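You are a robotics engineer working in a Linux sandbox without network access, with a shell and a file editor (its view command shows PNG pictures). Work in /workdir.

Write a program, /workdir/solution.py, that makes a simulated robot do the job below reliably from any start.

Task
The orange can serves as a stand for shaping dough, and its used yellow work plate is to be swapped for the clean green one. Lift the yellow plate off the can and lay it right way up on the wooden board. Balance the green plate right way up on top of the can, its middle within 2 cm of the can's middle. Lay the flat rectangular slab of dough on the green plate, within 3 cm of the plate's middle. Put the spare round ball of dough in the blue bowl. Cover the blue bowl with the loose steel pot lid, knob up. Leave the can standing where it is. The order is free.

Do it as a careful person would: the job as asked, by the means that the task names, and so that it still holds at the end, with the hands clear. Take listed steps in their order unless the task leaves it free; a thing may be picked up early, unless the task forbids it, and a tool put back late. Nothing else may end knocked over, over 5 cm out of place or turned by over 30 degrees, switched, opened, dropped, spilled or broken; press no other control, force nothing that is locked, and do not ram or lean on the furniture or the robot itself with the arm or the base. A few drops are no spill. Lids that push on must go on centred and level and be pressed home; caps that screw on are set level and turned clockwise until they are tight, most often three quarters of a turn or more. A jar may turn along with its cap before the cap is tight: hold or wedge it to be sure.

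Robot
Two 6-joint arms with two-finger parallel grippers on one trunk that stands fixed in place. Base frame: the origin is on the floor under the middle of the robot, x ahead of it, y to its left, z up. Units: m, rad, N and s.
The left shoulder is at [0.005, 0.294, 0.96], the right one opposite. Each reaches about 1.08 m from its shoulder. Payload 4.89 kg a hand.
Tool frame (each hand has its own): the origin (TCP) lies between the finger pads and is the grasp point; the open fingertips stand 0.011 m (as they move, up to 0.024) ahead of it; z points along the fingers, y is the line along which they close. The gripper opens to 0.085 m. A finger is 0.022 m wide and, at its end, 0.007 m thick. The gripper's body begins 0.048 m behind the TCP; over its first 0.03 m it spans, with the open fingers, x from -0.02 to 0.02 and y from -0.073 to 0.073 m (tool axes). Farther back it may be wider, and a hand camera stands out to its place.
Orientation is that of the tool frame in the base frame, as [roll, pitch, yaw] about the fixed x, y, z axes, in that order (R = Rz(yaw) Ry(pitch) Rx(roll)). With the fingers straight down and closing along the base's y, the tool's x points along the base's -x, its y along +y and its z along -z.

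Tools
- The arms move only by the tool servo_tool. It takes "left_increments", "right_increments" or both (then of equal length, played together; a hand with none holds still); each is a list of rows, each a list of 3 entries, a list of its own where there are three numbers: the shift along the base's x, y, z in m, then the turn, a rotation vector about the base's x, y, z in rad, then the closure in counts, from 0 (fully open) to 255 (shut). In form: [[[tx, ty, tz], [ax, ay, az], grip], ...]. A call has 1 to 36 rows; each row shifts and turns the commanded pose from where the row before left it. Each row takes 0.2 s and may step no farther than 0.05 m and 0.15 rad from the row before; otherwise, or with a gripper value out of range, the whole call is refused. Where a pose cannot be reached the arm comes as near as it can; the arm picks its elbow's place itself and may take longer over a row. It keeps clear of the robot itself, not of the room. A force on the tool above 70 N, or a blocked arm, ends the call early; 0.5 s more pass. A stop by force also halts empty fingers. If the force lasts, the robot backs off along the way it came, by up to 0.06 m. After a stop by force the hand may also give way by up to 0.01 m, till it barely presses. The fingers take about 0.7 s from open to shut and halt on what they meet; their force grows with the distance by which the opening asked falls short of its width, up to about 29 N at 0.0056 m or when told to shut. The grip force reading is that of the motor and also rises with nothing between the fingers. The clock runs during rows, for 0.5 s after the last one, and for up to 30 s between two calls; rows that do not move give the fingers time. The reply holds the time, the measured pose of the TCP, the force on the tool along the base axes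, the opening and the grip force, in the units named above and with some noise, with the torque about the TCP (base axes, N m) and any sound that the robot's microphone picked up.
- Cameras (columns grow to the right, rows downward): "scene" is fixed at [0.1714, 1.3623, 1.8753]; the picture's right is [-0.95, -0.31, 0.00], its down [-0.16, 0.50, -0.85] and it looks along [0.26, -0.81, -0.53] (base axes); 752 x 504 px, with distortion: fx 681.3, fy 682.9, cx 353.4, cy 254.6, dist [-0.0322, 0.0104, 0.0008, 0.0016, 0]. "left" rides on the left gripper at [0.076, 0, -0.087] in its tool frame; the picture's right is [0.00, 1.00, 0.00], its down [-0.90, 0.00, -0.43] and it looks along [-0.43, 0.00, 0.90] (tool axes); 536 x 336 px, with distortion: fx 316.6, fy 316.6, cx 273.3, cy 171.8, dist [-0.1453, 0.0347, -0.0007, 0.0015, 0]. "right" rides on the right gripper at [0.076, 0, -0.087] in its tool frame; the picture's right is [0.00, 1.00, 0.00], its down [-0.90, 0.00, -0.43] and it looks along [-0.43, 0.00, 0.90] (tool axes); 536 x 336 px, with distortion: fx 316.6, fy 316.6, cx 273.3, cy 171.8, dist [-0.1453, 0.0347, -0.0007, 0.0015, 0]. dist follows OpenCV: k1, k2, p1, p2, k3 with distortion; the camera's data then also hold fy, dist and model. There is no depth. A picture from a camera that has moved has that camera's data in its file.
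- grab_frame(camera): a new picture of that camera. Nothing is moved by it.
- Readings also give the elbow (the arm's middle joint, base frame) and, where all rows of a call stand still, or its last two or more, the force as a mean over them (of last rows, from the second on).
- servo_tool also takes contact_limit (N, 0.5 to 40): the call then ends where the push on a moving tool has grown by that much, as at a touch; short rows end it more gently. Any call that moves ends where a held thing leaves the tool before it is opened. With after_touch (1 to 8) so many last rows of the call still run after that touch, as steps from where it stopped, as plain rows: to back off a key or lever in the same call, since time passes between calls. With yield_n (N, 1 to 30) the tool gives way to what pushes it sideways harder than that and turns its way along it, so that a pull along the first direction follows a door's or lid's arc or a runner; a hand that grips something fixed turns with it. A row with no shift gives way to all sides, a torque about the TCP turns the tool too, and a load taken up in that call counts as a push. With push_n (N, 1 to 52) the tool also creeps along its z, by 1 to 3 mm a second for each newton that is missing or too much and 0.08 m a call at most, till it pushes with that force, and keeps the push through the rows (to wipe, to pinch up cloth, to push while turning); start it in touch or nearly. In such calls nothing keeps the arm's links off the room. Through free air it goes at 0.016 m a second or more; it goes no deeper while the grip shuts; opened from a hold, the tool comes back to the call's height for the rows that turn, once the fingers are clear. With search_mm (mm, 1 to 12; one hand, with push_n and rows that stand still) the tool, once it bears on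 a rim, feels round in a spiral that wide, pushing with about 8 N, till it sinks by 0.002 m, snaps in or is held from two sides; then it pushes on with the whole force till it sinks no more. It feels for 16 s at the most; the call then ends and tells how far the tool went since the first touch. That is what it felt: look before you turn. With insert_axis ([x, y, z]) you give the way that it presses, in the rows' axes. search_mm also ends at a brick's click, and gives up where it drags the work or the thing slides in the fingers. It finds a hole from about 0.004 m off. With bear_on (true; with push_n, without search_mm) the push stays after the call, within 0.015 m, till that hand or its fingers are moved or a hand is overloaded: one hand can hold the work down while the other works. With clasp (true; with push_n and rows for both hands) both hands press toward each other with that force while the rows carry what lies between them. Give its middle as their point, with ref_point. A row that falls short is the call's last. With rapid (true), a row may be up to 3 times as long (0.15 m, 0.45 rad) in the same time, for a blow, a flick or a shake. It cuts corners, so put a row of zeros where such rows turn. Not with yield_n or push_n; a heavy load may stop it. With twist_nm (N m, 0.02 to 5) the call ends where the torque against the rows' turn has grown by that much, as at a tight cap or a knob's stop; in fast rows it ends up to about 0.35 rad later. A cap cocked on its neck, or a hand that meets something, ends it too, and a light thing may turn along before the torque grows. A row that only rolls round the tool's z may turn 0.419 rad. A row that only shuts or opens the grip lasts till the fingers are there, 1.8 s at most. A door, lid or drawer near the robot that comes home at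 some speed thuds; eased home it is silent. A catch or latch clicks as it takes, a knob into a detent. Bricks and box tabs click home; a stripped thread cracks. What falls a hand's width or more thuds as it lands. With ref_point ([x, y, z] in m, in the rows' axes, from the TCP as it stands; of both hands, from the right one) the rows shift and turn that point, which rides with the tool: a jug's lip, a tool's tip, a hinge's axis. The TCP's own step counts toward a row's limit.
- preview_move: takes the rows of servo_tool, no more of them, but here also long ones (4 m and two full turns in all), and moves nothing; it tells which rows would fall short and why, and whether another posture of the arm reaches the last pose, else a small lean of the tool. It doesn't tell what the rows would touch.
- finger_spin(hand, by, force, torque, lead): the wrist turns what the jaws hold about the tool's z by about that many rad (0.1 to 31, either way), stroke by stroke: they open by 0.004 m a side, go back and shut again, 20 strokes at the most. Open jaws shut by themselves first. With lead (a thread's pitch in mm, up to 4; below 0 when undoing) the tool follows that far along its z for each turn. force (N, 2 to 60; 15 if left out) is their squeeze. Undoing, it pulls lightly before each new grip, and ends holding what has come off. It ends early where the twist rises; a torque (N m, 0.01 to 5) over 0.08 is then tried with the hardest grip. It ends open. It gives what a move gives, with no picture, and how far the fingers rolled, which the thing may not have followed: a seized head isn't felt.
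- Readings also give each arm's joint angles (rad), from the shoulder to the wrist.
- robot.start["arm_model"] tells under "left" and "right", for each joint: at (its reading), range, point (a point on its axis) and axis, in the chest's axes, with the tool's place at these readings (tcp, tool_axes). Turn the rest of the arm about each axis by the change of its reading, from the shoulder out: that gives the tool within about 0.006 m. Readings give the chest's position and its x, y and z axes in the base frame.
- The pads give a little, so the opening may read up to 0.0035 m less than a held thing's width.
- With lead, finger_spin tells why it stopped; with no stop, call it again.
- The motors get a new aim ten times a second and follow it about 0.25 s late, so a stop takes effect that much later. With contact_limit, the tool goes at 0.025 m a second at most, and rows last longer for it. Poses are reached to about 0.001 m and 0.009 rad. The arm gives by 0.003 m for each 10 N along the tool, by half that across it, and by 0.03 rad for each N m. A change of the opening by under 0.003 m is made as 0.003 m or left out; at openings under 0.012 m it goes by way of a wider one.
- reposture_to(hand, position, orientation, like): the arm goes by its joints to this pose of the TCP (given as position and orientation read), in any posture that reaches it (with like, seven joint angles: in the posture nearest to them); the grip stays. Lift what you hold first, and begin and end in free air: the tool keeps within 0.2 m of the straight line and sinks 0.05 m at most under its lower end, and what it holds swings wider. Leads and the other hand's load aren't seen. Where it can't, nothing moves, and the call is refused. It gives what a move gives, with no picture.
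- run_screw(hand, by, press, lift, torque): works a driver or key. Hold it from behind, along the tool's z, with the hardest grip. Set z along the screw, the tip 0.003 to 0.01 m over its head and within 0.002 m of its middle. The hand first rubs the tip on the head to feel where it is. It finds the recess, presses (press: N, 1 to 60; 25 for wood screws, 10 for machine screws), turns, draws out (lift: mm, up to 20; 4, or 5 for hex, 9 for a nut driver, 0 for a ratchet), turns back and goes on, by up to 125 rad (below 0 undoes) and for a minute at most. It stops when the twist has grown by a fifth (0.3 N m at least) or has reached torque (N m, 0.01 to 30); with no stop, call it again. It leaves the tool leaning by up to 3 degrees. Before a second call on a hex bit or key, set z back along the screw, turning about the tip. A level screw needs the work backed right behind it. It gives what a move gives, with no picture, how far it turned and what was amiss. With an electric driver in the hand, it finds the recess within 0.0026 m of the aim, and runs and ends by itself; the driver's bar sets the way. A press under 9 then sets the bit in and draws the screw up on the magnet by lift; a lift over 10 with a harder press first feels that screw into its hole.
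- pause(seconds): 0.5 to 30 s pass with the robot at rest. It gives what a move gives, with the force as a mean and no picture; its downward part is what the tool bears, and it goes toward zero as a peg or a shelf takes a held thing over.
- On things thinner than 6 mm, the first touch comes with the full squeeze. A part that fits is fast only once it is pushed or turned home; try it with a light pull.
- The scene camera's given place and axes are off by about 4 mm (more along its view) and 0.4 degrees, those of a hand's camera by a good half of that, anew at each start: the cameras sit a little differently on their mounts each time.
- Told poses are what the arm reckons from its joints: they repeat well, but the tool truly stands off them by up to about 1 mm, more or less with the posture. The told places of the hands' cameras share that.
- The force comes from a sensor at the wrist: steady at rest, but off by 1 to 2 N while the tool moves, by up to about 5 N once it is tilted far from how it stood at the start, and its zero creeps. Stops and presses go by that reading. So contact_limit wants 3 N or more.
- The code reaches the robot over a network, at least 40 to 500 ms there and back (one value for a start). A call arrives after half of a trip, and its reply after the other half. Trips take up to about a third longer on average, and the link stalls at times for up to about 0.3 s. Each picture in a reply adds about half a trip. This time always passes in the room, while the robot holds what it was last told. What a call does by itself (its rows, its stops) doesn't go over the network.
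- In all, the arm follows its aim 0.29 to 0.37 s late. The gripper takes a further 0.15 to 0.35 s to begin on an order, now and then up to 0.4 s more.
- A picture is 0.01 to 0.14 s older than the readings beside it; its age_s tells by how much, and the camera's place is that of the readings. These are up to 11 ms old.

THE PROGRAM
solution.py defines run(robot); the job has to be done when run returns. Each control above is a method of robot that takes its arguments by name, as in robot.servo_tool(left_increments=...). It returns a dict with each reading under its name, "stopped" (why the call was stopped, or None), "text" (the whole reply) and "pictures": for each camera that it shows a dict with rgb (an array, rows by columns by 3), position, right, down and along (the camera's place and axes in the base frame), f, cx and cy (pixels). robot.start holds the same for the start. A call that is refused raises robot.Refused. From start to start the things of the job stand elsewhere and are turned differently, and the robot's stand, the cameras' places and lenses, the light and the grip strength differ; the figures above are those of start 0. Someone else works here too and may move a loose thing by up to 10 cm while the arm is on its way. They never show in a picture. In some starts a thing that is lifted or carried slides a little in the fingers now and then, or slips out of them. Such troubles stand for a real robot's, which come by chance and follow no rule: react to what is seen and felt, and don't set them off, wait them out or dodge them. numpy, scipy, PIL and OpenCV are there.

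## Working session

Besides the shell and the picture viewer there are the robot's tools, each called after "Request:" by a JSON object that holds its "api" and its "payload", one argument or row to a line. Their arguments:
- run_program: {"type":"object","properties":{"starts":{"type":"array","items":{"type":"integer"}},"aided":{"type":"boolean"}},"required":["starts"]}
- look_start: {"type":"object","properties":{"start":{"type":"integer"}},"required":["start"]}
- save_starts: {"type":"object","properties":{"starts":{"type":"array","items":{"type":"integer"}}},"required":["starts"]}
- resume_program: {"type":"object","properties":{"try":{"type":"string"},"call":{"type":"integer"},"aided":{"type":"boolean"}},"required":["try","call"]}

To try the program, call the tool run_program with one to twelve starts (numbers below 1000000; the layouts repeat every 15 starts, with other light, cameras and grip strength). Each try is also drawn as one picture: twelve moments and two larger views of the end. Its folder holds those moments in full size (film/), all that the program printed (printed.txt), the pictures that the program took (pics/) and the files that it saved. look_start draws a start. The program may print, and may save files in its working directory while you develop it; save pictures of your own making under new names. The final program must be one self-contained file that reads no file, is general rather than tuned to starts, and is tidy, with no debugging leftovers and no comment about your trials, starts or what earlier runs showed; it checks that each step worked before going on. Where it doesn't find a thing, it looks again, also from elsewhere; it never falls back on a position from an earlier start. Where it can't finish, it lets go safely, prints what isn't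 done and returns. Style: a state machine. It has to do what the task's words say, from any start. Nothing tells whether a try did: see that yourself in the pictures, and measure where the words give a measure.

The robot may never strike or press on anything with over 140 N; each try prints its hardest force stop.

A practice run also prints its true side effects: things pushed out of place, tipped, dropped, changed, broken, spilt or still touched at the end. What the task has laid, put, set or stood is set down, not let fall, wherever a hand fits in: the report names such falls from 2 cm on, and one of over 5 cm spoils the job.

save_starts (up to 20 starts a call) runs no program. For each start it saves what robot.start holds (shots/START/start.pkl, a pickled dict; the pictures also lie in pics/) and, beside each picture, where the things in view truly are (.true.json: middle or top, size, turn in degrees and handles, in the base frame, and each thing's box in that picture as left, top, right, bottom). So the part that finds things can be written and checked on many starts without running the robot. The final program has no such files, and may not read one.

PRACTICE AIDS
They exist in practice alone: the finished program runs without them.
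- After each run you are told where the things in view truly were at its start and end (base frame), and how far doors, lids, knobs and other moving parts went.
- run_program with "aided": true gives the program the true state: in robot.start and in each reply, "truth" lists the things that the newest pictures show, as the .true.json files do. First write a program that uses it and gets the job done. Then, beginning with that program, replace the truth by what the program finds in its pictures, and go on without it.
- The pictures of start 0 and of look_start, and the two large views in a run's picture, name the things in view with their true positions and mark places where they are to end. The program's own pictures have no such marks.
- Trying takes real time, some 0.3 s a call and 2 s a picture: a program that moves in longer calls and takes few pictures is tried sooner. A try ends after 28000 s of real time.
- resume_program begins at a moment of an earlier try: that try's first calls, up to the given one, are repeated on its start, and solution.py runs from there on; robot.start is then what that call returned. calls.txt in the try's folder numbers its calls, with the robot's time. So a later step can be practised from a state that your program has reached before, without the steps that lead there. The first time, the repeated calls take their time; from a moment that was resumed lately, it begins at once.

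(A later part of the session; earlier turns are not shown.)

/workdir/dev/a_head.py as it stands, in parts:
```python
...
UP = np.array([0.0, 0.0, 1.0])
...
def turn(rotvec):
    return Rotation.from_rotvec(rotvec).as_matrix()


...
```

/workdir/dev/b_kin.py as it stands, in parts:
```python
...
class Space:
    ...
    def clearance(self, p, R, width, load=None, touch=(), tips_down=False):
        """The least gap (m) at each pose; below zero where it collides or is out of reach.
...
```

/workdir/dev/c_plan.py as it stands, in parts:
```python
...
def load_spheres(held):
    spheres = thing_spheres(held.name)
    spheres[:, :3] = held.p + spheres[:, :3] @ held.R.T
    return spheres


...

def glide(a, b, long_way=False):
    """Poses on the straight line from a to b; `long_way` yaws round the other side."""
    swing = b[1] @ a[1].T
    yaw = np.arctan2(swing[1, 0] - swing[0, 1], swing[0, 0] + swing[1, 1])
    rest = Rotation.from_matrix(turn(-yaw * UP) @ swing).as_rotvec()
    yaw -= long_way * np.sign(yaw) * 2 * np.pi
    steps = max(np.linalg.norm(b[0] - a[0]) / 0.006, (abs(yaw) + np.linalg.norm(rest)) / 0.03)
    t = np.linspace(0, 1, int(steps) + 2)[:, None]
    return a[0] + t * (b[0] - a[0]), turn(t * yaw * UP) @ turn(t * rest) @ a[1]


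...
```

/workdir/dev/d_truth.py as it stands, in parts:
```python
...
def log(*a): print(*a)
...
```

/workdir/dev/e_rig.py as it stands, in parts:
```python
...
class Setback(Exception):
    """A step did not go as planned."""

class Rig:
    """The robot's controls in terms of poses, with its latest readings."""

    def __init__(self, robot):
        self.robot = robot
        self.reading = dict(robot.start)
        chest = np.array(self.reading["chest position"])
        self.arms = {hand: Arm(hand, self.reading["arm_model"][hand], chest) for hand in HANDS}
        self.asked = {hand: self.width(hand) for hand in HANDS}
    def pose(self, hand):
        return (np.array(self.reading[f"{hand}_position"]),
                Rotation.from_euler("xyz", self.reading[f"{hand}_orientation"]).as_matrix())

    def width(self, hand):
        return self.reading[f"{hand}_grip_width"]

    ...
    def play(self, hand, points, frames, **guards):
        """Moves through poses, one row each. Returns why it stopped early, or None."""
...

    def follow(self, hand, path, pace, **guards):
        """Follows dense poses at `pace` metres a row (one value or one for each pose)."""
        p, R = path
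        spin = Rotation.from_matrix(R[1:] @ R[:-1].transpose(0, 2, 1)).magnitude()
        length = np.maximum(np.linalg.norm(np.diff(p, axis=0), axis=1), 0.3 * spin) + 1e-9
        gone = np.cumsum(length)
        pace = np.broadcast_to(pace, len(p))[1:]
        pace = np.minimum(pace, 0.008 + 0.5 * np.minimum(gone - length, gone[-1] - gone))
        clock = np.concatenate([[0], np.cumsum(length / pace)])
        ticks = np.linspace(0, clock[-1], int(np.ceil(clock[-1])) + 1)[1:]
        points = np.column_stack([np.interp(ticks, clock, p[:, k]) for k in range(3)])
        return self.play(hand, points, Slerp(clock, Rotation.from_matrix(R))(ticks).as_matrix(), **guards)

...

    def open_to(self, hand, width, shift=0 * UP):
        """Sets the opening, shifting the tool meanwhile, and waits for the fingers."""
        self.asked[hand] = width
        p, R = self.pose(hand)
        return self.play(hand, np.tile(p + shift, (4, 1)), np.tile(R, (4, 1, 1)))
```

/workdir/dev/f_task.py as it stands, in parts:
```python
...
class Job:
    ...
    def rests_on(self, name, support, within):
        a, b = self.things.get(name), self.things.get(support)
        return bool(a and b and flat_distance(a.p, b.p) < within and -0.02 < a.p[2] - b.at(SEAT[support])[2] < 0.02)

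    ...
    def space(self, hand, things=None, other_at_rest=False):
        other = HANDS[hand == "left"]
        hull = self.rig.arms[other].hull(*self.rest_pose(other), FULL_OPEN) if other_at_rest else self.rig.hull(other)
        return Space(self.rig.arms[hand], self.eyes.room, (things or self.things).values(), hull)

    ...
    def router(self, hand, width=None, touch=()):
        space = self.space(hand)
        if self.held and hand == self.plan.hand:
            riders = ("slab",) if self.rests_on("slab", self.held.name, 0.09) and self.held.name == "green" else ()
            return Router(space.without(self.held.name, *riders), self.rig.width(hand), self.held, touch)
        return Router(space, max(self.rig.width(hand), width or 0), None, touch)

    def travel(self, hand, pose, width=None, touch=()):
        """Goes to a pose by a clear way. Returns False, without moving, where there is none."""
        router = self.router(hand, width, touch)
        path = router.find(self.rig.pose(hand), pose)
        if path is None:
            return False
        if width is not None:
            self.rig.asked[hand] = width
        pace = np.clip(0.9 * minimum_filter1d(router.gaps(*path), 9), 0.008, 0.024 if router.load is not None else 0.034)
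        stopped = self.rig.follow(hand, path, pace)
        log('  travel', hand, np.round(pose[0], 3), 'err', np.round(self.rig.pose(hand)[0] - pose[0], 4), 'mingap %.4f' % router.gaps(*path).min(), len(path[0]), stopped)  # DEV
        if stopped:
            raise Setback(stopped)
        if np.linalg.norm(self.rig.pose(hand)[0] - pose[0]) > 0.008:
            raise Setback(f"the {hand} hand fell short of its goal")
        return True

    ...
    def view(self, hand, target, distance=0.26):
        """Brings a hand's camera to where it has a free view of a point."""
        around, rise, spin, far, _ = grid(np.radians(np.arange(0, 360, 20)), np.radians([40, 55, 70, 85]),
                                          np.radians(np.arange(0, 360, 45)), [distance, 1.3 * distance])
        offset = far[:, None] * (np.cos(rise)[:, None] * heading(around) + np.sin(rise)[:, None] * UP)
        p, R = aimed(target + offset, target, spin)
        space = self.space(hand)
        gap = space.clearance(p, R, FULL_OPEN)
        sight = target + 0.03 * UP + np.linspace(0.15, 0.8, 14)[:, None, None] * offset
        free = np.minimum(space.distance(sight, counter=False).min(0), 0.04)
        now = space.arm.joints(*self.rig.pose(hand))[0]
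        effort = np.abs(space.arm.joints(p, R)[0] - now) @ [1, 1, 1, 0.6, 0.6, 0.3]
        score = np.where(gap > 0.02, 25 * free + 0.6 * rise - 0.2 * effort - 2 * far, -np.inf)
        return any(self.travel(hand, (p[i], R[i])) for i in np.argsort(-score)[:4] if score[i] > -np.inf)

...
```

```bash
cd /workdir && python3 - <<'E'
s=open('dev/f_task.py').read()
s=s.replace('''if self.rests_on("slab", self.held.name, 0.09) and self.held.name == "green" else ()''','''if self.held.name == "green" and self.rests_on("slab", "green", 0.09) else ()''')
open('dev/f_task.py','w').write(s)
E
cat > build.sh <<'E'
#!/bin/sh
cd /workdir && cat dev/a_head.py dev/b_kin.py dev/c_plan.py dev/d_truth.py dev/e_rig.py dev/f_task.py > solution.py
E
chmod +x build.sh; ./build.sh; export OMP_NUM_THREADS=1; (python3 fake.py 0 1 2 3 4 5 6 > /tmp/f1.txt 2>&1 &  python3 fake.py 7 8 9 10 11 12 13 14 > /tmp/f2.txt 2>&1; wait); cat /tmp/f1.txt /tmp/f2.txt | grep -v -E '^STATE|travel|held|closed|at grasp|down err|MOVED'
```

```text
=== start 0
  plan yellow left score 0.0116 w 0.026 p [0.5413 0.0144 1.0369] z [ 0.91  0.16 -0.38] y [0.38 0.07 0.92]
  place score 0.0090 p [0.4788 0.1929 0.9449] z [ 0.83  0.35 -0.43]
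  plan green left score 0.0038 w 0.026 p [ 0.5076 -0.1752  0.9772] z [ 0.89 -0.24 -0.38] y [ 0.37 -0.1   0.92]
  place score 0.0130 p [0.5342 0.03   1.0392] z [ 0.92 -0.   -0.38]
  plan slab right score 0.0083 w 0.070 p [ 0.7523 -0.222   0.9267] z [ 0.04 -0.5  -0.87] y [-1.   -0.09  0.  ]
  place score 0.0061 p [0.6251 0.0363 1.0477] z [ 0.3  -0.4  -0.87]
  plan ball left score 0.0047 w 0.072 p [ 0.8045 -0.0774  0.9267] z [ 0.25  0.04 -0.97] y [-0.17  0.98  0.  ]
  place score 0.0023 p [ 0.6    -0.2     0.9325] z [ 0.  0. -1.]
  plan lid left score 0.0124 w 0.055 p [0.7944 0.0883 0.9531] z [ 0.04  0.12 -0.99] y [-0.94  0.34 -0.  ]
carry: no way to set the lid down
  plan lid left score 0.0142 w 0.055 p [0.7956 0.0864 0.9728] z [-0.04  0.25 -0.97] y [-0.98 -0.17  0.  ]
carry: no way to set the lid down
  plan lid left score 0.0143 w 0.055 p [0.7937 0.0865 0.9928] z [ 0.09  0.24 -0.97] y [-0.94  0.34  0.  ]
carry: no way to set the lid down
  plan lid left score 0.0144 w 0.055 p [0.7932 0.0868 1.0128] z [ 0.13  0.22 -0.97] y [-0.87  0.5   0.  ]
carry: no way to set the lid down
  plan lid left score 0.0143 w 0.055 p [0.7932 0.0868 1.0328] z [ 0.13  0.22 -0.97] y [-0.87  0.5   0.  ]
carry: no way to set the lid down
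  plan lid left score 0.0142 w 0.055 p [0.7932 0.0868 1.0528] z [ 0.13  0.22 -0.97] y [-0.87  0.5   0.  ]
carry: no way to set the lid down
  plan lid left score 0.0143 w 0.055 p [0.7932 0.0868 1.0728] z [ 0.13  0.22 -0.97] y [-0.87  0.5   0.  ]
  place score 0.0128 p [ 0.5971 -0.2022  1.0103] z [ 0.21  0.16 -0.97]
cpu 67.21138381958008 calls 105 time 337.70000000000005
=== start 1
  plan yellow left score 0.0127 w 0.026 p [0.5913 0.0144 1.0369] z [ 0.91  0.16 -0.38] y [0.38 0.07 0.92]
  place score 0.0104 p [0.5447 0.242  0.9379] z [ 0.92 -0.   -0.38]
  plan slab right score 0.0090 w 0.070 p [ 0.7534 -0.0597  0.9261] z [-0.25 -0.06 -0.97] y [-0.24  0.97  0.  ]
  place score 0.0123 p [ 0.6568 -0.1748  0.9846] z [-0.07 -0.25 -0.97]
  plan green right score 0.0038 w 0.026 p [ 0.5633 -0.1596  0.9772] z [ 0.84 -0.39 -0.38] y [ 0.35 -0.16  0.92]
carry: no way to set the green down
  plan green right score 0.0132 w 0.026 p [ 0.5721 -0.2451  0.9953] z [ 0.8   0.46 -0.38] y [0.33 0.19 0.92]
carry: no way to set the green down
  plan green left score 0.0137 w 0.026 p [ 0.5765 -0.1483  1.0158] z [ 0.76 -0.53 -0.38] y [-0.31  0.22 -0.92]
carry: no way to set the green down
  plan green left score 0.0137 w 0.026 p [ 0.5688 -0.162   1.0363] z [ 0.84 -0.39 -0.38] y [-0.35  0.16 -0.92]
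carry: no way to set the green down
  plan green left score 0.0137 w 0.026 p [ 0.5619 -0.1845  1.0567] z [ 0.91 -0.16 -0.38] y [ 0.38 -0.07  0.92]
carry: no way to set the green down
  plan green left score 0.0137 w 0.026 p [ 0.5692 -0.1621  1.0772] z [ 0.84 -0.39 -0.38] y [ 0.35 -0.16  0.92]
carry: no way to set the green down
  plan green left score 0.0137 w 0.026 p [ 0.5623 -0.1846  1.0977] z [ 0.91 -0.16 -0.38] y [-0.38  0.07 -0.92]
carry: no way to set the green down
Not done: balance the green plate on the can.
Not done: put the ball of dough in the bowl.
Not done: cover the bowl with the lid.
cpu 78.11789774894714 calls 82 time 265.8
=== start 2
  plan yellow left score 0.0110 w 0.026 p [0.6836 0.0604 1.038 ] z [ 0.46 -0.8  -0.38] y [ 0.19 -0.33  0.92]
  place score 0.0091 p [0.6641 0.1206 0.9462] z [ 0.45  0.78 -0.43]
  plan slab right score 0.0094 w 0.070 p [ 0.8148 -0.1118  0.9252] z [-0.12 -0.06 -0.99] y [-0.42  0.91  0.  ]
  place score 0.0123 p [ 0.6853 -0.2309  0.9837] z [ 0.08 -0.1  -0.99]
  plan green left score 0.0038 w 0.026 p [ 0.6324 -0.1824  0.9772] z [ 0.65 -0.65 -0.38] y [-0.27  0.27 -0.92]
carry: no way to set the green down
  plan green right score 0.0132 w 0.026 p [ 0.6221 -0.2952  0.9953] z [ 0.8   0.46 -0.38] y [0.33 0.19 0.92]
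carry: no way to set the green down
  plan green left score 0.0137 w 0.026 p [ 0.6116 -0.2344  1.0158] z [ 0.91 -0.16 -0.38] y [ 0.38 -0.07  0.92]
carry: no way to set the green down
  plan green left score 0.0137 w 0.026 p [ 0.6118 -0.2344  1.0363] z [ 0.91 -0.16 -0.38] y [ 0.38 -0.07  0.92]
carry: no way to set the green down
  plan green left score 0.0137 w 0.026 p [ 0.6119 -0.2345  1.0567] z [ 0.91 -0.16 -0.38] y [-0.38  0.07 -0.92]
carry: no way to set the green down
  plan green left score 0.0137 w 0.026 p [ 0.6271 -0.1985  1.0772] z [ 0.76 -0.53 -0.38] y [-0.31  0.22 -0.92]
carry: no way to set the green down
  plan green left score 0.0137 w 0.026 p [ 0.6194 -0.2122  1.0977] z [ 0.84 -0.39 -0.38] y [ 0.35 -0.16  0.92]
carry: no way to set the green down
Not done: balance the green plate on the can.
Not done: put the ball of dough in the bowl.
Not done: cover the bowl with the lid.
cpu 74.83294773101807 calls 85 time 284.3000000000001
=== start 3
  plan yellow left score 0.0110 w 0.026 p [0.6039 0.0333 1.038 ] z [ 0.76 -0.53 -0.38] y [ 0.31 -0.22  0.92]
  place score 0.0091 p [0.6141 0.1206 0.9462] z [ 0.45  0.78 -0.43]
  plan slab left score -0.0037 w 0.085 p [ 0.6949 -0.128   0.9172] z [ 0.02  0.13 -0.99] y [-0.99  0.14  0.  ]
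carry: no way to set the slab down
  plan slab left score 0.0003 w 0.085 p [ 0.6949 -0.128   0.9372] z [ 0.02  0.13 -0.99] y [-0.99  0.14  0.  ]
carry: no way to set the slab down
  plan slab right score 0.0041 w 0.061 p [ 0.721  -0.1295  0.9684] z [-0.27 -0.03 -0.96] y [ 0.12  0.99 -0.07]
  place score 0.0123 p [ 0.66   -0.2258  0.9869] z [-0.1  -0.24 -0.97]
  plan green right score 0.0038 w 0.026 p [ 0.5576 -0.2252  0.9772] z [ 0.89 -0.24 -0.38] y [ 0.37 -0.1   0.92]
carry: no way to set the green down
  plan green left score 0.0132 w 0.026 p [ 0.6121 -0.1684  0.9953] z [ 0.39 -0.84 -0.38] y [-0.16  0.35 -0.92]
carry: no way to set the green down
  plan green left score 0.0137 w 0.026 p [ 0.5765 -0.1985  1.0158] z [ 0.76 -0.53 -0.38] y [-0.31  0.22 -0.92]
carry: no way to set the green down
  plan green left score 0.0137 w 0.026 p [ 0.5688 -0.2123  1.0363] z [ 0.84 -0.39 -0.38] y [ 0.35 -0.16  0.92]
carry: no way to set the green down
  plan green left score 0.0137 w 0.026 p [ 0.5619 -0.2348  1.0567] z [ 0.91 -0.16 -0.38] y [ 0.38 -0.07  0.92]
carry: no way to set the green down
  plan green left score 0.0137 w 0.026 p [ 0.562  -0.2348  1.0772] z [ 0.91 -0.16 -0.38] y [ 0.38 -0.07  0.92]
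carry: no way to set the green down
  plan green left score 0.0137 w 0.026 p [ 0.5772 -0.1988  1.0977] z [ 0.76 -0.53 -0.38] y [-0.31  0.22 -0.92]
  place score 0.0130 p [ 0.5928 -0.0434  1.0369] z [ 0.89  0.24 -0.38]
  plan ball right score 0.0039 w 0.072 p [ 0.8545 -0.1274  0.9267] z [ 0.25  0.04 -0.97] y [-0.17  0.98  0.  ]
  place score 0.0015 p [ 0.6581 -0.2557  0.9344] z [ 0.18 -0.1  -0.98]
  plan lid right score 0.0119 w 0.055 p [0.8415 0.0413 0.9528] z [ 0.24 -0.09 -0.97] y [-0.34 -0.94  0.  ]
carry: no way to set the lid down
  plan lid right score 0.0117 w 0.055 p [0.8415 0.0413 0.9728] z [ 0.24 -0.09 -0.97] y [-0.34 -0.94  0.  ]
carry: no way to set the lid down
  plan lid right score 0.0143 w 0.055 p [0.8437 0.0365 0.9928] z [ 0.09  0.24 -0.97] y [-0.94  0.34  0.  ]
carry: no way to set the lid down
  plan lid right score 0.0144 w 0.055 p [0.8432 0.0368 1.0128] z [ 0.13  0.22 -0.97] y [-0.87  0.5   0.  ]
carry: no way to set the lid down
  plan lid right score 0.0143 w 0.055 p [0.8432 0.0368 1.0328] z [ 0.13  0.22 -0.97] y [-0.87  0.5   0.  ]
carry: no way to set the lid down
  plan lid right score 0.0139 w 0.055 p [0.8415 0.0358 1.0522] z [ 0.25  0.29 -0.92] y [-0.77  0.64  0.  ]
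carry: no way to set the lid down
  plan lid left score 0.0142 w 0.055 p [0.8414 0.0394 1.0728] z [ 0.25  0.04 -0.97] y [-0.17  0.98  0.  ]
  place score 0.0126 p [ 0.6464 -0.249   1.0103] z [ 0.25 -0.07 -0.97]
cpu 141.91034054756165 calls 171 time 572.6999999999998
=== start 4
  plan yellow right score 0.0110 w 0.026 p [ 0.5996 -0.1164  1.038 ] z [ 0.8   0.46 -0.38] y [0.33 0.19 0.92]
  place score 0.0091 p [0.5679 0.0812 0.9462] z [ 0.35  0.83 -0.43]
  plan green left score 0.0038 w 0.026 p [ 0.5633 -0.2596  0.9772] z [ 0.84 -0.39 -0.38] y [ 0.35 -0.16  0.92]
  place score 0.0130 p [ 0.585  -0.0575  1.0392] z [ 0.92 -0.12 -0.38]
  plan slab right score 0.0081 w 0.070 p [ 0.778  -0.2339  0.9263] z [-0.   -0.07 -1.  ] y [ 0.02  1.   -0.07]
  place score 0.0061 p [ 0.68   -0.07    1.0473] z [ 0. -0. -1.]
  plan ball right score 0.0039 w 0.072 p [ 0.8545 -0.1774  0.9267] z [ 0.25  0.04 -0.97] y [-0.17  0.98  0.  ]
  place score 0.0015 p [ 0.6581 -0.3057  0.9344] z [ 0.18 -0.1  -0.98]
  plan lid right score 0.0146 w 0.055 p [ 0.8432 -0.0097  0.9531] z [ 0.13 -0.02 -0.99] y [-0.17 -0.98  0.  ]
carry: no way to set the lid down
  plan lid right score 0.0117 w 0.055 p [ 0.8415 -0.0087  0.9728] z [ 0.24 -0.09 -0.97] y [-0.34 -0.94  0.  ]
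carry: no way to set the lid down
  plan lid right score 0.0143 w 0.055 p [ 0.8437 -0.0135  0.9928] z [ 0.09  0.24 -0.97] y [-0.94  0.34  0.  ]
carry: no way to set the lid down
  plan lid right score 0.0144 w 0.055 p [ 0.8432 -0.0132  1.0128] z [ 0.13  0.22 -0.97] y [-0.87  0.5   0.  ]
carry: no way to set the lid down
  plan lid right score 0.0143 w 0.055 p [ 0.8432 -0.0132  1.0328] z [ 0.13  0.22 -0.97] y [-0.87  0.5   0.  ]
carry: no way to set the lid down
  plan lid right score 0.0142 w 0.055 p [ 0.8432 -0.0132  1.0528] z [ 0.13  0.22 -0.97] y [-0.87  0.5   0.  ]
carry: no way to set the lid down
  plan lid right score 0.0143 w 0.055 p [ 0.8432 -0.0132  1.0728] z [ 0.13  0.22 -0.97] y [-0.87  0.5   0.  ]
  place score 0.0126 p [ 0.6471 -0.2978  1.0103] z [ 0.21 -0.16 -0.97]
cpu 57.21955490112305 calls 108 time 334.8
=== start 5
  plan yellow left score 0.0110 w 0.026 p [ 0.5539 -0.0167  1.038 ] z [ 0.76 -0.53 -0.38] y [ 0.31 -0.22  0.92]
  place score 0.0091 p [0.5229 0.1733 0.9532] z [ 0.85 -0.23 -0.48]
  plan green left score 0.0038 w 0.026 p [ 0.5133 -0.2596  0.9772] z [ 0.84 -0.39 -0.38] y [-0.35  0.16 -0.92]
  place score 0.0130 p [ 0.535  -0.0575  1.0392] z [ 0.92 -0.12 -0.38]
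  plan slab right score 0.0081 w 0.070 p [ 0.712  -0.2221  0.9252] z [-0.02 -0.13 -0.99] y [-0.99  0.16  0.  ]
  place score 0.0061 p [ 0.6283 -0.057   1.0462] z [ 0.02 -0.13 -0.99]
  plan ball left score 0.0029 w 0.072 p [ 0.8033 -0.1764  0.9292] z [ 0.29 -0.04 -0.96] y [-0.3   0.94 -0.13]
  place score 0.0028 p [ 0.6085 -0.3059  0.9421] z [ 0.11 -0.07 -0.99]
  plan lid right score 0.0146 w 0.055 p [ 0.7932 -0.0097  0.9531] z [ 0.13 -0.02 -0.99] y [-0.17 -0.98  0.  ]
carry: no way to set the lid down
  plan lid right score 0.0117 w 0.055 p [ 0.7915 -0.0087  0.9728] z [ 0.24 -0.09 -0.97] y [-0.34 -0.94  0.  ]
carry: no way to set the lid down
  plan lid right score 0.0143 w 0.055 p [ 0.7937 -0.0135  0.9928] z [ 0.09  0.24 -0.97] y [-0.94  0.34  0.  ]
carry: no way to set the lid down
  plan lid right score 0.0144 w 0.055 p [ 0.7932 -0.0132  1.0128] z [ 0.13  0.22 -0.97] y [-0.87  0.5   0.  ]
carry: no way to set the lid down
  plan lid right score 0.0143 w 0.055 p [ 0.7932 -0.0132  1.0328] z [ 0.13  0.22 -0.97] y [-0.87  0.5   0.  ]
carry: no way to set the lid down
  plan lid right score 0.0142 w 0.055 p [ 0.7932 -0.0132  1.0528] z [ 0.13  0.22 -0.97] y [-0.87  0.5   0.  ]
carry: no way to set the lid down
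  plan lid right score 0.0143 w 0.055 p [ 0.7932 -0.0132  1.0728] z [ 0.13  0.22 -0.97] y [-0.87  0.5   0.  ]
  place score 0.0125 p [ 0.5968 -0.2982  1.0103] z [ 0.22 -0.13 -0.97]
cpu 60.153334617614746 calls 107 time 352.9000000000001
=== start 6
  plan yellow left score 0.0110 w 0.026 p [0.6403 0.054  1.038 ] z [ 0.89 -0.24 -0.38] y [ 0.37 -0.1   0.92]
  place score 0.0091 p [0.6641 0.1706 0.9462] z [ 0.45  0.78 -0.43]
  plan green left score 0.0038 w 0.026 p [ 0.6324 -0.1324  0.9772] z [ 0.65 -0.65 -0.38] y [ 0.27 -0.27  0.92]
  place score 0.0130 p [0.647  0.0779 1.0392] z [ 0.8  -0.46 -0.38]
  plan slab left score 0.0065 w 0.070 p [ 0.6692 -0.0758  0.923 ] z [ 0.86 -0.08 -0.5 ] y [-0.09 -1.    0.  ]
  place score 0.0055 p [0.7052 0.03   1.044 ] z [ 0.87 -0.   -0.5 ]
  plan ball left score 0.0041 w 0.072 p [ 0.9051 -0.0737  0.9262] z [ 0.19 -0.33 -0.92] y [-0.87 -0.5   0.  ]
  place score 0.0014 p [ 0.6996 -0.2107  0.9394] z [-0.   -0.13 -0.99]
  plan lid left score 0.0082 w 0.055 p [0.8907 0.0975 0.9503] z [ 0.3  -0.53 -0.79] y [0.87 0.5  0.  ]
carry: no way to set the lid down
  plan lid left score 0.0071 w 0.055 p [0.89   0.0987 0.9691] z [ 0.35 -0.61 -0.71] y [0.87 0.5  0.  ]
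carry: no way to set the lid down
  plan lid left score 0.0143 w 0.055 p [0.8915 0.0887 0.9928] z [ 0.24  0.09 -0.97] y [-0.34  0.94  0.  ]
carry: no way to set the lid down
  plan lid left score 0.0143 w 0.055 p [0.8918 0.0882 1.0128] z [ 0.22  0.13 -0.97] y [-0.5   0.87  0.  ]
carry: no way to set the lid down
  plan lid left score 0.0139 w 0.055 p [0.8903 0.0873 1.0322] z [ 0.33  0.19 -0.92] y [-0.5   0.87  0.  ]
carry: no way to set the lid down
  plan lid left score 0.0139 w 0.055 p [0.8903 0.0873 1.0522] z [ 0.33  0.19 -0.92] y [-0.5   0.87  0.  ]
carry: no way to set the lid down
  plan lid left score 0.0139 w 0.055 p [0.8899 0.0881 1.0722] z [ 0.36  0.13 -0.92] y [-0.34  0.94 -0.  ]
  place score 0.0125 p [ 0.6946 -0.2     1.0097] z [ 0.38 -0.   -0.92]
cpu 55.65973949432373 calls 108 time 346.5999999999999
=== start 7
  plan yellow left score 0.0110 w 0.026 p [0.6403 0.004  1.038 ] z [ 0.89 -0.24 -0.38] y [ 0.37 -0.1   0.92]
  place score 0.0091 p [0.6641 0.1206 0.9462] z [ 0.45  0.78 -0.43]
  plan green left score 0.0038 w 0.026 p [ 0.6324 -0.1824  0.9772] z [ 0.65 -0.65 -0.38] y [-0.27  0.27 -0.92]
  place score 0.0130 p [0.647  0.0279 1.0392] z [ 0.8  -0.46 -0.38]
  plan slab right score 0.0086 w 0.070 p [ 0.8391 -0.1709  0.9252] z [-0.   -0.13 -0.99] y [-1.    0.03  0.  ]
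  place score 0.0061 p [ 0.7295 -0.018   1.0462] z [ 0.03 -0.13 -0.99]
  plan ball right score 0.0039 w 0.072 p [ 0.9045 -0.1274  0.9267] z [ 0.25  0.04 -0.97] y [-0.17  0.98  0.  ]
  place score 0.0015 p [ 0.7081 -0.2557  0.9344] z [ 0.18 -0.1  -0.98]
  plan lid left score 0.0082 w 0.055 p [0.8907 0.0475 0.9503] z [ 0.3  -0.53 -0.79] y [0.87 0.5  0.  ]
carry: no way to set the lid down
  plan lid left score 0.0071 w 0.055 p [0.89   0.0487 0.9691] z [ 0.35 -0.61 -0.71] y [0.87 0.5  0.  ]
carry: no way to set the lid down
  plan lid left score 0.0135 w 0.055 p [0.8914 0.0394 0.9928] z [ 0.25  0.04 -0.97] y [-0.17  0.98  0.  ]
carry: no way to set the lid down
  plan lid left score 0.0142 w 0.055 p [0.8913 0.04   1.0128] z [ 0.26  0.   -0.97] y [-0.  1.  0.]
carry: no way to set the lid down
  plan lid right score 0.0139 w 0.055 p [0.8915 0.0358 1.0322] z [ 0.25  0.29 -0.92] y [-0.77  0.64  0.  ]
carry: no way to set the lid down
  plan lid right score 0.0139 w 0.055 p [0.8908 0.0365 1.0522] z [ 0.29  0.25 -0.92] y [-0.64  0.77  0.  ]
carry: no way to set the lid down
  plan lid left score 0.0139 w 0.055 p [0.8896 0.0391 1.0722] z [ 0.38  0.07 -0.92] y [-0.17  0.98 -0.  ]
  place score 0.0126 p [ 0.6946 -0.2493  1.0097] z [ 0.38 -0.05 -0.92]
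cpu 54.295438289642334 calls 103 time 330.90000000000015
=== start 8
  plan yellow left score 0.0110 w 0.026 p [0.6403 0.004  1.038 ] z [ 0.89 -0.24 -0.38] y [ 0.37 -0.1   0.92]
  place score 0.0091 p [0.6641 0.1206 0.9462] z [ 0.45  0.78 -0.43]
  plan green left score 0.0038 w 0.026 p [ 0.6324 -0.1824  0.9772] z [ 0.65 -0.65 -0.38] y [-0.27  0.27 -0.92]
  place score 0.0130 p [0.647  0.0279 1.0392] z [ 0.8  -0.46 -0.38]
  plan slab right score 0.0083 w 0.070 p [ 0.8607 -0.2683  0.9264] z [ 0.02 -0.61 -0.79] y [-1.   -0.03  0.  ]
  place score 0.0061 p [ 0.7263 -0.011   1.0474] z [ 0.23 -0.56 -0.79]
  plan ball right score 0.0039 w 0.072 p [ 0.9045 -0.1274  0.9267] z [ 0.25  0.04 -0.97] y [-0.17  0.98  0.  ]
  place score 0.0015 p [ 0.7081 -0.2557  0.9344] z [ 0.18 -0.1  -0.98]
  plan lid left score 0.0082 w 0.055 p [0.8907 0.0475 0.9503] z [ 0.3  -0.53 -0.79] y [0.87 0.5  0.  ]
carry: no way to set the lid down
  plan lid left score 0.0071 w 0.055 p [0.89   0.0487 0.9691] z [ 0.35 -0.61 -0.71] y [0.87 0.5  0.  ]
carry: no way to set the lid down
  plan lid left score 0.0135 w 0.055 p [0.8914 0.0394 0.9928] z [ 0.25  0.04 -0.97] y [-0.17  0.98  0.  ]
carry: no way to set the lid down
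  plan lid left score 0.0142 w 0.055 p [0.8913 0.04   1.0128] z [ 0.26  0.   -0.97] y [-0.  1.  0.]
carry: no way to set the lid down
  plan lid right score 0.0139 w 0.055 p [0.8915 0.0358 1.0322] z [ 0.25  0.29 -0.92] y [-0.77  0.64  0.  ]
carry: no way to set the lid down
  plan lid right score 0.0139 w 0.055 p [0.8908 0.0365 1.0522] z [ 0.29  0.25 -0.92] y [-0.64  0.77  0.  ]
carry: no way to set the lid down
  plan lid left score 0.0139 w 0.055 p [0.8896 0.0391 1.0722] z [ 0.38  0.07 -0.92] y [-0.17  0.98 -0.  ]
  place score 0.0126 p [ 0.6946 -0.2493  1.0097] z [ 0.38 -0.05 -0.92]
cpu 54.33878183364868 calls 103 time 329.7000000000001
=== start 9
  plan yellow left score 0.0110 w 0.026 p [ 0.6039 -0.0167  1.038 ] z [ 0.76 -0.53 -0.38] y [ 0.31 -0.22  0.92]
  place score 0.0091 p [0.5729 0.1733 0.9532] z [ 0.85 -0.23 -0.48]
  plan slab right score 0.0127 w 0.061 p [ 0.7341 -0.1751  0.9261] z [-0.26  0.   -0.97] y [0.02 1.   0.  ]
  place score 0.0123 p [ 0.65   -0.2959  0.9846] z [-0.   -0.26 -0.97]
  plan green left score 0.0038 w 0.026 p [ 0.5633 -0.2596  0.9772] z [ 0.84 -0.39 -0.38] y [-0.35  0.16 -0.92]
carry: no way to set the green down
  plan green right score 0.0132 w 0.026 p [ 0.5721 -0.3451  0.9953] z [ 0.8   0.46 -0.38] y [0.33 0.19 0.92]
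carry: no way to set the green down
  plan green left score 0.0137 w 0.026 p [ 0.5723 -0.2549  1.0158] z [ 0.8  -0.46 -0.38] y [ 0.33 -0.19  0.92]
carry: no way to set the green down
  plan green left score 0.0137 w 0.026 p [ 0.5618 -0.2844  1.0363] z [ 0.91 -0.16 -0.38] y [ 0.38 -0.07  0.92]
carry: no way to set the green down
  plan green left score 0.0137 w 0.026 p [ 0.569  -0.262   1.0567] z [ 0.84 -0.39 -0.38] y [ 0.35 -0.16  0.92]
carry: no way to set the green down
  plan green left score 0.0137 w 0.026 p [ 0.5728 -0.2551  1.0772] z [ 0.8  -0.46 -0.38] y [ 0.33 -0.19  0.92]
carry: no way to set the green down
  plan green left score 0.0137 w 0.026 p [ 0.573  -0.2552  1.0977] z [ 0.8  -0.46 -0.38] y [-0.33  0.19 -0.92]
carry: no way to set the green down
Not done: balance the green plate on the can.
Not done: put the ball of dough in the bowl.
Not done: cover the bowl with the lid.
cpu 78.29332232475281 calls 84 time 277.0000000000001
=== start 10
  plan yellow left score 0.0110 w 0.026 p [0.5458 0.0193 1.038 ] z [ 0.84 -0.39 -0.38] y [ 0.35 -0.16  0.92]
  place score 0.0091 p [0.5301 0.1666 0.9462] z [ 0.45  0.78 -0.43]
  plan green left score 0.0038 w 0.026 p [ 0.5133 -0.2096  0.9772] z [ 0.84 -0.39 -0.38] y [ 0.35 -0.16  0.92]
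  place score 0.0130 p [ 0.535  -0.0075  1.0392] z [ 0.92 -0.12 -0.38]
  plan slab left score 0.0085 w 0.070 p [ 0.7293 -0.2183  0.9266] z [ 0.35  0.14 -0.92] y [-0.37  0.93  0.  ]
  place score 0.0061 p [ 0.6263 -0.0249  1.0476] z [ 0.23  0.3  -0.92]
  plan ball left score 0.0047 w 0.072 p [ 0.8045 -0.1274  0.9267] z [ 0.25  0.04 -0.97] y [-0.17  0.98  0.  ]
  place score 0.0023 p [ 0.6    -0.25    0.9325] z [ 0.  0. -1.]
  plan lid left score 0.0124 w 0.055 p [0.7944 0.0383 0.9531] z [ 0.04  0.12 -0.99] y [-0.94  0.34 -0.  ]
carry: no way to set the lid down
  plan lid right score 0.0117 w 0.055 p [0.7915 0.0413 0.9728] z [ 0.24 -0.09 -0.97] y [-0.34 -0.94  0.  ]
carry: no way to set the lid down
  plan lid left score 0.0143 w 0.055 p [0.7937 0.0365 0.9928] z [ 0.09  0.24 -0.97] y [-0.94  0.34  0.  ]
carry: no way to set the lid down
  plan lid left score 0.0144 w 0.055 p [0.7932 0.0368 1.0128] z [ 0.13  0.22 -0.97] y [-0.87  0.5   0.  ]
carry: no way to set the lid down
  plan lid left score 0.0143 w 0.055 p [0.7932 0.0368 1.0328] z [ 0.13  0.22 -0.97] y [-0.87  0.5   0.  ]
carry: no way to set the lid down
  plan lid right score 0.0142 w 0.055 p [0.7932 0.0368 1.0528] z [ 0.13  0.22 -0.97] y [-0.87  0.5   0.  ]
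carry: no way to set the lid down
  plan lid right score 0.0143 w 0.055 p [0.7932 0.0368 1.0728] z [ 0.13  0.22 -0.97] y [-0.87  0.5   0.  ]
  place score 0.0125 p [ 0.5971 -0.2478  1.0103] z [ 0.21 -0.16 -0.97]
cpu 58.14322757720947 calls 108 time 360.59999999999997
=== start 11
  plan yellow left score 0.0116 w 0.026 p [0.5913 0.0144 1.0369] z [ 0.91  0.16 -0.38] y [0.38 0.07 0.92]
  place score 0.0090 p [0.4968 0.2179 0.9449] z [ 0.83  0.35 -0.43]
  plan slab left score 0.0148 w 0.070 p [ 0.7583 -0.0709  0.9252] z [-0.02 -0.13 -0.99] y [-0.99  0.12  0.  ]
  place score 0.0124 p [ 0.6505 -0.198   0.9837] z [-0.03 -0.13 -0.99]
  plan green right score 0.0038 w 0.026 p [ 0.5716 -0.2549  0.9772] z [ 0.76  0.53 -0.38] y [0.31 0.22 0.92]
carry: no way to set the green down
  plan green right score 0.0133 w 0.026 p [ 0.6121 -0.1182  0.9953] z [ 0.39 -0.84 -0.38] y [-0.16  0.35 -0.92]
carry: no way to set the green down
  plan green left score 0.0137 w 0.026 p [ 0.5764 -0.1484  1.0158] z [ 0.76 -0.53 -0.38] y [ 0.31 -0.22  0.92]
carry: no way to set the green down
  plan green left score 0.0137 w 0.026 p [ 0.5617 -0.1845  1.0363] z [ 0.91 -0.16 -0.38] y [ 0.38 -0.07  0.92]
carry: no way to set the green down
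  plan green left score 0.0137 w 0.026 p [ 0.5618 -0.1846  1.0567] z [ 0.91 -0.16 -0.38] y [-0.38  0.07 -0.92]
carry: no way to set the green down
  plan green left score 0.0137 w 0.026 p [ 0.577  -0.1486  1.0772] z [ 0.76 -0.53 -0.38] y [ 0.31 -0.22  0.92]
carry: no way to set the green down
  plan green left score 0.0137 w 0.026 p [ 0.5771 -0.1487  1.0977] z [ 0.76 -0.53 -0.38] y [ 0.31 -0.22  0.92]
carry: no way to set the green down
Not done: balance the green plate on the can.
Not done: put the ball of dough in the bowl.
Not done: cover the bowl with the lid.
cpu 78.0351619720459 calls 80 time 255.60000000000014
=== start 12
  plan yellow left score 0.0110 w 0.026 p [0.4885 0.0961 1.038 ] z [ 0.91 -0.16 -0.38] y [ 0.38 -0.07  0.92]
  place score 0.0091 p [0.4217 0.2465 0.9532] z [ 0.81  0.34 -0.48]
  plan green left score 0.0038 w 0.026 p [ 0.4767 -0.0885  0.9772] z [ 0.71 -0.59 -0.38] y [-0.29  0.25 -0.92]
  place score 0.0130 p [0.4915 0.1167 1.0392] z [ 0.85 -0.35 -0.38]
  plan slab left score 0.0085 w 0.070 p [ 0.6628 -0.2729  0.9261] z [-0.05 -0.25 -0.97] y [ 0.98 -0.19  0.  ]
  place score 0.0061 p [0.5795 0.0841 1.0471] z [ 0.03 -0.26 -0.97]
  plan ball left score 0.0047 w 0.072 p [ 0.7545 -0.0274  0.9267] z [ 0.25  0.04 -0.97] y [-0.17  0.98  0.  ]
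  place score 0.0023 p [ 0.55   -0.15    0.9325] z [ 0.  0. -1.]
  plan lid left score 0.0146 w 0.055 p [0.7462 0.1386 0.9531] z [-0.08  0.1  -0.99] y [0.77 0.64 0.  ]
carry: no way to set the lid down
  plan lid left score 0.0142 w 0.055 p [0.7456 0.1364 0.9728] z [-0.04  0.25 -0.97] y [-0.98 -0.17  0.  ]
carry: no way to set the lid down
  plan lid left score 0.0143 w 0.055 p [0.7456 0.1364 0.9928] z [-0.04  0.25 -0.97] y [-0.98 -0.17  0.  ]
carry: no way to set the lid down
  plan lid left score 0.0144 w 0.055 p [0.7432 0.1368 1.0128] z [ 0.13  0.22 -0.97] y [-0.87  0.5   0.  ]
carry: no way to set the lid down
  plan lid left score 0.0143 w 0.055 p [0.7432 0.1368 1.0328] z [ 0.13  0.22 -0.97] y [-0.87  0.5   0.  ]
carry: no way to set the lid down
  plan lid left score 0.0142 w 0.055 p [0.7432 0.1368 1.0528] z [ 0.13  0.22 -0.97] y [-0.87  0.5   0.  ]
carry: no way to set the lid down
  plan lid left score 0.0143 w 0.055 p [0.7432 0.1368 1.0728] z [ 0.13  0.22 -0.97] y [-0.87  0.5   0.  ]
  place score 0.0128 p [ 0.5471 -0.1522  1.0103] z [ 0.21  0.16 -0.97]
cpu 74.76412653923035 calls 103 time 334.3000000000001
=== start 13
  plan yellow left score 0.0110 w 0.026 p [0.5885 0.0139 1.038 ] z [ 0.91  0.16 -0.38] y [-0.38 -0.07 -0.92]
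  place score 0.0091 p [0.5619 0.2988 0.9462] z [ 0.35 -0.83 -0.43]
  plan green right score 0.0038 w 0.026 p [ 0.5716 -0.2549  0.9772] z [ 0.76  0.53 -0.38] y [0.31 0.22 0.92]
  place score 0.0130 p [ 0.597  -0.0179  1.0392] z [ 0.8   0.46 -0.38]
  plan slab left score -0.0004 w 0.085 p [ 0.693  -0.3322  0.9191] z [ 0.13 -0.36 -0.92] y [0.94 0.34 0.  ]
  place score 0.0061 p [0.6782 0.0324 1.0401] z [ 0.23 -0.3  -0.92]
  plan ball left score 0.0047 w 0.072 p [ 0.8545 -0.0774  0.9267] z [ 0.25  0.04 -0.97] y [-0.17  0.98  0.  ]
  place score 0.0023 p [ 0.65   -0.2     0.9325] z [ 0.  0. -1.]
  plan lid left score 0.0124 w 0.055 p [0.8444 0.0883 0.9531] z [ 0.04  0.12 -0.99] y [-0.94  0.34 -0.  ]
carry: no way to set the lid down
  plan lid left score 0.0103 w 0.055 p [0.8441 0.0884 0.9731] z [ 0.07  0.11 -0.99] y [-0.87  0.5   0.  ]
carry: no way to set the lid down
  plan lid left score 0.0143 w 0.055 p [0.8415 0.0887 0.9928] z [ 0.24  0.09 -0.97] y [-0.34  0.94  0.  ]
carry: no way to set the lid down
  plan lid left score 0.0144 w 0.055 p [0.8432 0.0868 1.0128] z [ 0.13  0.22 -0.97] y [-0.87  0.5   0.  ]
carry: no way to set the lid down
  plan lid left score 0.0142 w 0.055 p [0.8426 0.0872 1.0328] z [ 0.17  0.2  -0.97] y [-0.77  0.64  0.  ]
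carry: no way to set the lid down
  plan lid left score 0.0139 w 0.055 p [0.8415 0.0858 1.0522] z [ 0.25  0.29 -0.92] y [-0.77  0.64  0.  ]
carry: no way to set the lid down
  plan lid left score 0.0143 w 0.055 p [0.8422 0.0876 1.0728] z [ 0.2   0.17 -0.97] y [-0.64  0.77 -0.  ]
  place score 0.0128 p [ 0.6466 -0.2014  1.0103] z [ 0.24  0.1  -0.97]
cpu 57.406818151474 calls 111 time 379.9
=== start 14
  plan yellow left score 0.0137 w 0.026 p [ 0.5913 -0.0044  1.0369] z [ 0.91 -0.16 -0.38] y [ 0.38 -0.07  0.92]
  place score 0.0122 p [0.5077 0.185  0.9379] z [ 0.92 -0.   -0.38]
  plan green right score 0.0038 w 0.026 p [ 0.5716 -0.3049  0.9772] z [ 0.76  0.53 -0.38] y [0.31 0.22 0.92]
  place score 0.0129 p [ 0.604  -0.0783  1.0392] z [ 0.73  0.56 -0.38]
  plan slab right score 0.0075 w 0.070 p [ 0.7869 -0.1563  0.9252] z [ 0.13 -0.   -0.99] y [0.03 1.   0.  ]
  place score 0.0061 p [ 0.6888 -0.0188  1.0462] z [ 0.13  0.02 -0.99]
  plan ball right score 0.0039 w 0.072 p [ 0.8545 -0.1274  0.9267] z [ 0.25  0.04 -0.97] y [-0.17  0.98  0.  ]
  place score 0.0015 p [ 0.6581 -0.2557  0.9344] z [ 0.18 -0.1  -0.98]
  plan lid right score 0.0119 w 0.055 p [0.8415 0.0413 0.9528] z [ 0.24 -0.09 -0.97] y [-0.34 -0.94  0.  ]
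carry: no way to set the lid down
  plan lid right score 0.0117 w 0.055 p [0.8415 0.0413 0.9728] z [ 0.24 -0.09 -0.97] y [-0.34 -0.94  0.  ]
carry: no way to set the lid down
  plan lid right score 0.0143 w 0.055 p [0.8437 0.0365 0.9928] z [ 0.09  0.24 -0.97] y [-0.94  0.34  0.  ]
carry: no way to set the lid down
  plan lid right score 0.0144 w 0.055 p [0.8432 0.0368 1.0128] z [ 0.13  0.22 -0.97] y [-0.87  0.5   0.  ]
carry: no way to set the lid down
  plan lid right score 0.0143 w 0.055 p [0.8432 0.0368 1.0328] z [ 0.13  0.22 -0.97] y [-0.87  0.5   0.  ]
carry: no way to set the lid down
  plan lid right score 0.0139 w 0.055 p [0.8415 0.0358 1.0522] z [ 0.25  0.29 -0.92] y [-0.77  0.64  0.  ]
carry: no way to set the lid down
  plan lid left score 0.0142 w 0.055 p [0.8414 0.0394 1.0728] z [ 0.25  0.04 -0.97] y [-0.17  0.98  0.  ]
  place score 0.0126 p [ 0.6464 -0.249   1.0103] z [ 0.25 -0.07 -0.97]
cpu 70.29966688156128 calls 102 time 332.4000000000001
```

```bash
cd /workdir && python3 - <<'E'
s=open('dev/c_plan.py').read()
i=s.index('def glide(')
s=s[:i]+'''def glide(a, b):
    """Poses on the straight line from a to b, yawing apart from tipping so that a load stays level."""
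    swing = b[1] @ a[1].T
    yaw = np.arctan2(swing[1, 0] - swing[0, 1], swing[0, 0] + swing[1, 1])
    rest = Rotation.from_matrix(turn(-yaw * UP) @ swing).as_rotvec()
    steps = max(np.linalg.norm(b[0] - a[0]) / 0.006, (abs(yaw) + np.linalg.norm(rest)) / 0.03)
    t = np.linspace(0, 1, int(steps) + 2)[:, None]
    return a[0] + t * (b[0] - a[0]), turn(t * yaw * UP) @ turn(t * rest) @ a[1]


def sweep(arm, a, b):
    """Poses from a to b with every joint turning evenly."""
    qa, qb = arm.joints(*a)[0], arm.joints(*b)[0]
    steps = np.max(np.abs(qb - qa) / [0.008, 0.008, 0.012, 0.02, 0.02, 0.03])
    return arm.pose(np.linspace(qa, qb, int(steps) + 2))


JOINT_EFFORT = np.array([1, 1, 1, 0.6, 0.6, 0.3])


class Router:
    """Finds a clear way for one arm between two tool poses."""

    def __init__(self, space, width, load=None, touch=()):
        self.space, self.width, self.load, self.touch = space, width, load, touch
        self.ends = []
        self.random = np.random.default_rng(0)

    def gaps(self, p, R):
        return self.space.clearance(p, R, self.width, self.load, self.touch, tips_down=bool(self.touch))

    def leg(self, a, b):
        if self.load is None and np.trace(a[1].T @ b[1]) < 2.99:
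            return sweep(self.space.arm, a, b)
        return glide(a, b)

    def clear_count(self, p, R):
        """How many leading poses are smooth in the joints and keep their distance, less so near the ends."""
        jumps = np.abs(np.diff(self.space.arm.joints(p, R)[0], axis=0)).max(-1) > 0.2
        count = int(np.argmax(jumps)) + 1 if jumps.any() else len(p)
        for first in range(0, count, 24):
            part = slice(first, min(first + 24, count), 2)
            need = np.minimum(*(gap - 0.001 + 0.2 * np.maximum(np.linalg.norm(p[part] - at, axis=1) - 0.04, 0)
                                for at, gap in self.ends))
            tight = self.gaps(p[part], R[part]) < np.minimum(need, 0.016)
            if tight.any():
                return first + 2 * int(np.argmax(tight))
        return count

    def is_clear(self, a, b):
        p, R = self.leg(a, b)
        return self.clear_count(p, R) == len(p)

    def grow(self, tree, goal):
        """Adds to a tree of routes the clear part of a leg toward a pose. Returns whether it got there."""
        joints = self.space.arm.joints
        q = joints(np.array([route[-1][0] for route in tree]), np.array([route[-1][1] for route in tree]))[0]
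        route = tree[int(np.argmin(np.abs(q - joints(*goal)[0]) @ JOINT_EFFORT))]
        p, R = self.leg(route[-1], goal)
        count = self.clear_count(p, R)
        last = count - 1 if count == len(p) else count - 4
        if last > 0:
            tree.append(route + [(p[last], R[last])])
        return count == len(p)

    def detour(self, a, b, tries):
        """Corner poses of a way from a to b: over the top, else by two random trees that meet."""
        for rise in (0.03, 0.06, 0.1):
            top = max(a[0][2], b[0][2]) + rise - 0.03
            route = [a] + [(np.append(p[:2], top), R) for p, R in (a, b)] + [b]
            if all(self.is_clear(u, v) for u, v in zip(route, route[1:])):
                return route
        trees, ends = ([[a]], [[b]]), (a, b)
        for n in range(tries):
            own, other = trees[n % 2], trees[1 - n % 2]
            near, far = ends[n % 2], ends[1 - n % 2]
            t = self.random.random() ** 2
            shift = self.random.normal(0, 0.07, 3)
            shift[2] = 1.5 * abs(shift[2])
            yaw = self.random.normal(0, 1.2) * (self.random.random() < 0.2 + 0.5 * n / tries)
            size = len(own)
            self.grow(own, (near[0] + t * (far[0] - near[0]) + shift, turn(yaw * UP) @ (near if t < 0.5 else far)[1]))
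            if len(own) > size and self.grow(other, own[-1][-1]):
                return trees[0][-1] + trees[1][-1][-2::-1]
        return None

    def find(self, a, b, tries=150):
        """The legs of a way from a to b, each as dense poses, or None."""
        self.ends = [(p, float(self.gaps(p[None], R[None])[0])) for p, R in (a, b)]
        route = [a, b] if self.is_clear(a, b) else self.detour(a, b, tries)
        if route is None:
            return None
        legs = []
        while len(route) > 1:
            skip = next((k for k in range(len(route) - 1, 1, -1) if self.is_clear(route[0], route[k])), 1)
            legs.append(self.leg(route[0], route[skip]))
            route = route[skip:]
        return legs
'''
open('dev/c_plan.py','w').write(s)
s=open('dev/e_rig.py').read()
i=s.index('    def follow('); j=s.index('    def open_to(')
s=s[:i]+'''    def follow(self, hand, legs, paces, **guards):
        """Follows legs of dense poses, each at its pace in metres a row."""
        points, frames = zip(*map(paced, legs, paces))
        return self.play(hand, np.concatenate(points), np.concatenate(frames), **guards)

    def straight(self, hand, p, R, pace, **guards):
        return self.follow(hand, [glide(self.pose(hand), (p, R))], [pace], **guards)

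'''+s[j:]
s=s.replace('''class Rig:''','''def paced(leg, pace):
    """One pose a row along a leg, easing in and out. `pace` is one value or one for each pose."""
    p, R = leg
    spin = Rotation.from_matrix(R[1:] @ R[:-1].transpose(0, 2, 1)).magnitude()
    length = np.maximum(np.linalg.norm(np.diff(p, axis=0), axis=1), 0.3 * spin) + 1e-9
    gone = np.cumsum(length)
    pace = np.minimum(np.broadcast_to(pace, len(p))[1:], 0.008 + 0.5 * np.minimum(gone - length, gone[-1] - gone))
    clock = np.concatenate([[0], np.cumsum(length / pace)])
    ticks = np.linspace(0, clock[-1], int(np.ceil(clock[-1])) + 1)[1:]
    points = np.column_stack([np.interp(ticks, clock, p[:, k]) for k in range(3)])
    return points, Slerp(clock, Rotation.from_matrix(R))(ticks).as_matrix()


class Rig:''')
open('dev/e_rig.py','w').write(s)
s=open('dev/f_task.py').read()
s=s.replace("self.rig.width(hand), self.held, touch)","self.rig.width(hand), load_spheres(self.held), touch)")
i=s.index("        path = router.find("); j=s.index("        if stopped:\n            raise Setback(stopped)\n        if np.linalg.norm(self.rig.pose(hand)[0] - pose[0]) > 0.008")
s=s[:i]+'''        legs = router.find(self.rig.pose(hand), pose)
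        if legs is None:
            log('  no route', hand, np.round(pose[0], 3), router.ends)  # DEV
            return False
        if width is not None:
            self.rig.asked[hand] = width
        fastest = 0.034 if router.load is None else 0.024
        paces = [np.clip(0.9 * minimum_filter1d(router.gaps(*leg), 9), 0.008, fastest) for leg in legs]
        stopped = self.rig.follow(hand, legs, paces)
        log('  travel', hand, np.round(pose[0], 3), 'err', np.round(self.rig.pose(hand)[0] - pose[0], 4), 'legs', [(len(l[0]), round(router.gaps(*l).min(), 4)) for l in legs], stopped)  # DEV
'''+s[j:]
s=s.replace("@ [1, 1, 1, 0.6, 0.6, 0.3]","@ JOINT_EFFORT")
open('dev/f_task.py','w').write(s)
E
./build.sh; export OMP_NUM_THREADS=1; (python3 fake.py 0 1 2 3 4 5 6 > /tmp/f1.txt 2>&1 &  python3 fake.py 7 8 9 10 11 12 13 14 > /tmp/f2.txt 2>&1; wait); cat /tmp/f1.txt /tmp/f2.txt | grep -v -E '^STATE|travel|held|closed|at grasp|down err|MOVED|  plan|  place'; grep travel /tmp/f1.txt | head -60
```

```text
Still running in the background as job /tmp/bash_jobs.1000/05cd9a4e8822 (pid 1538).
```

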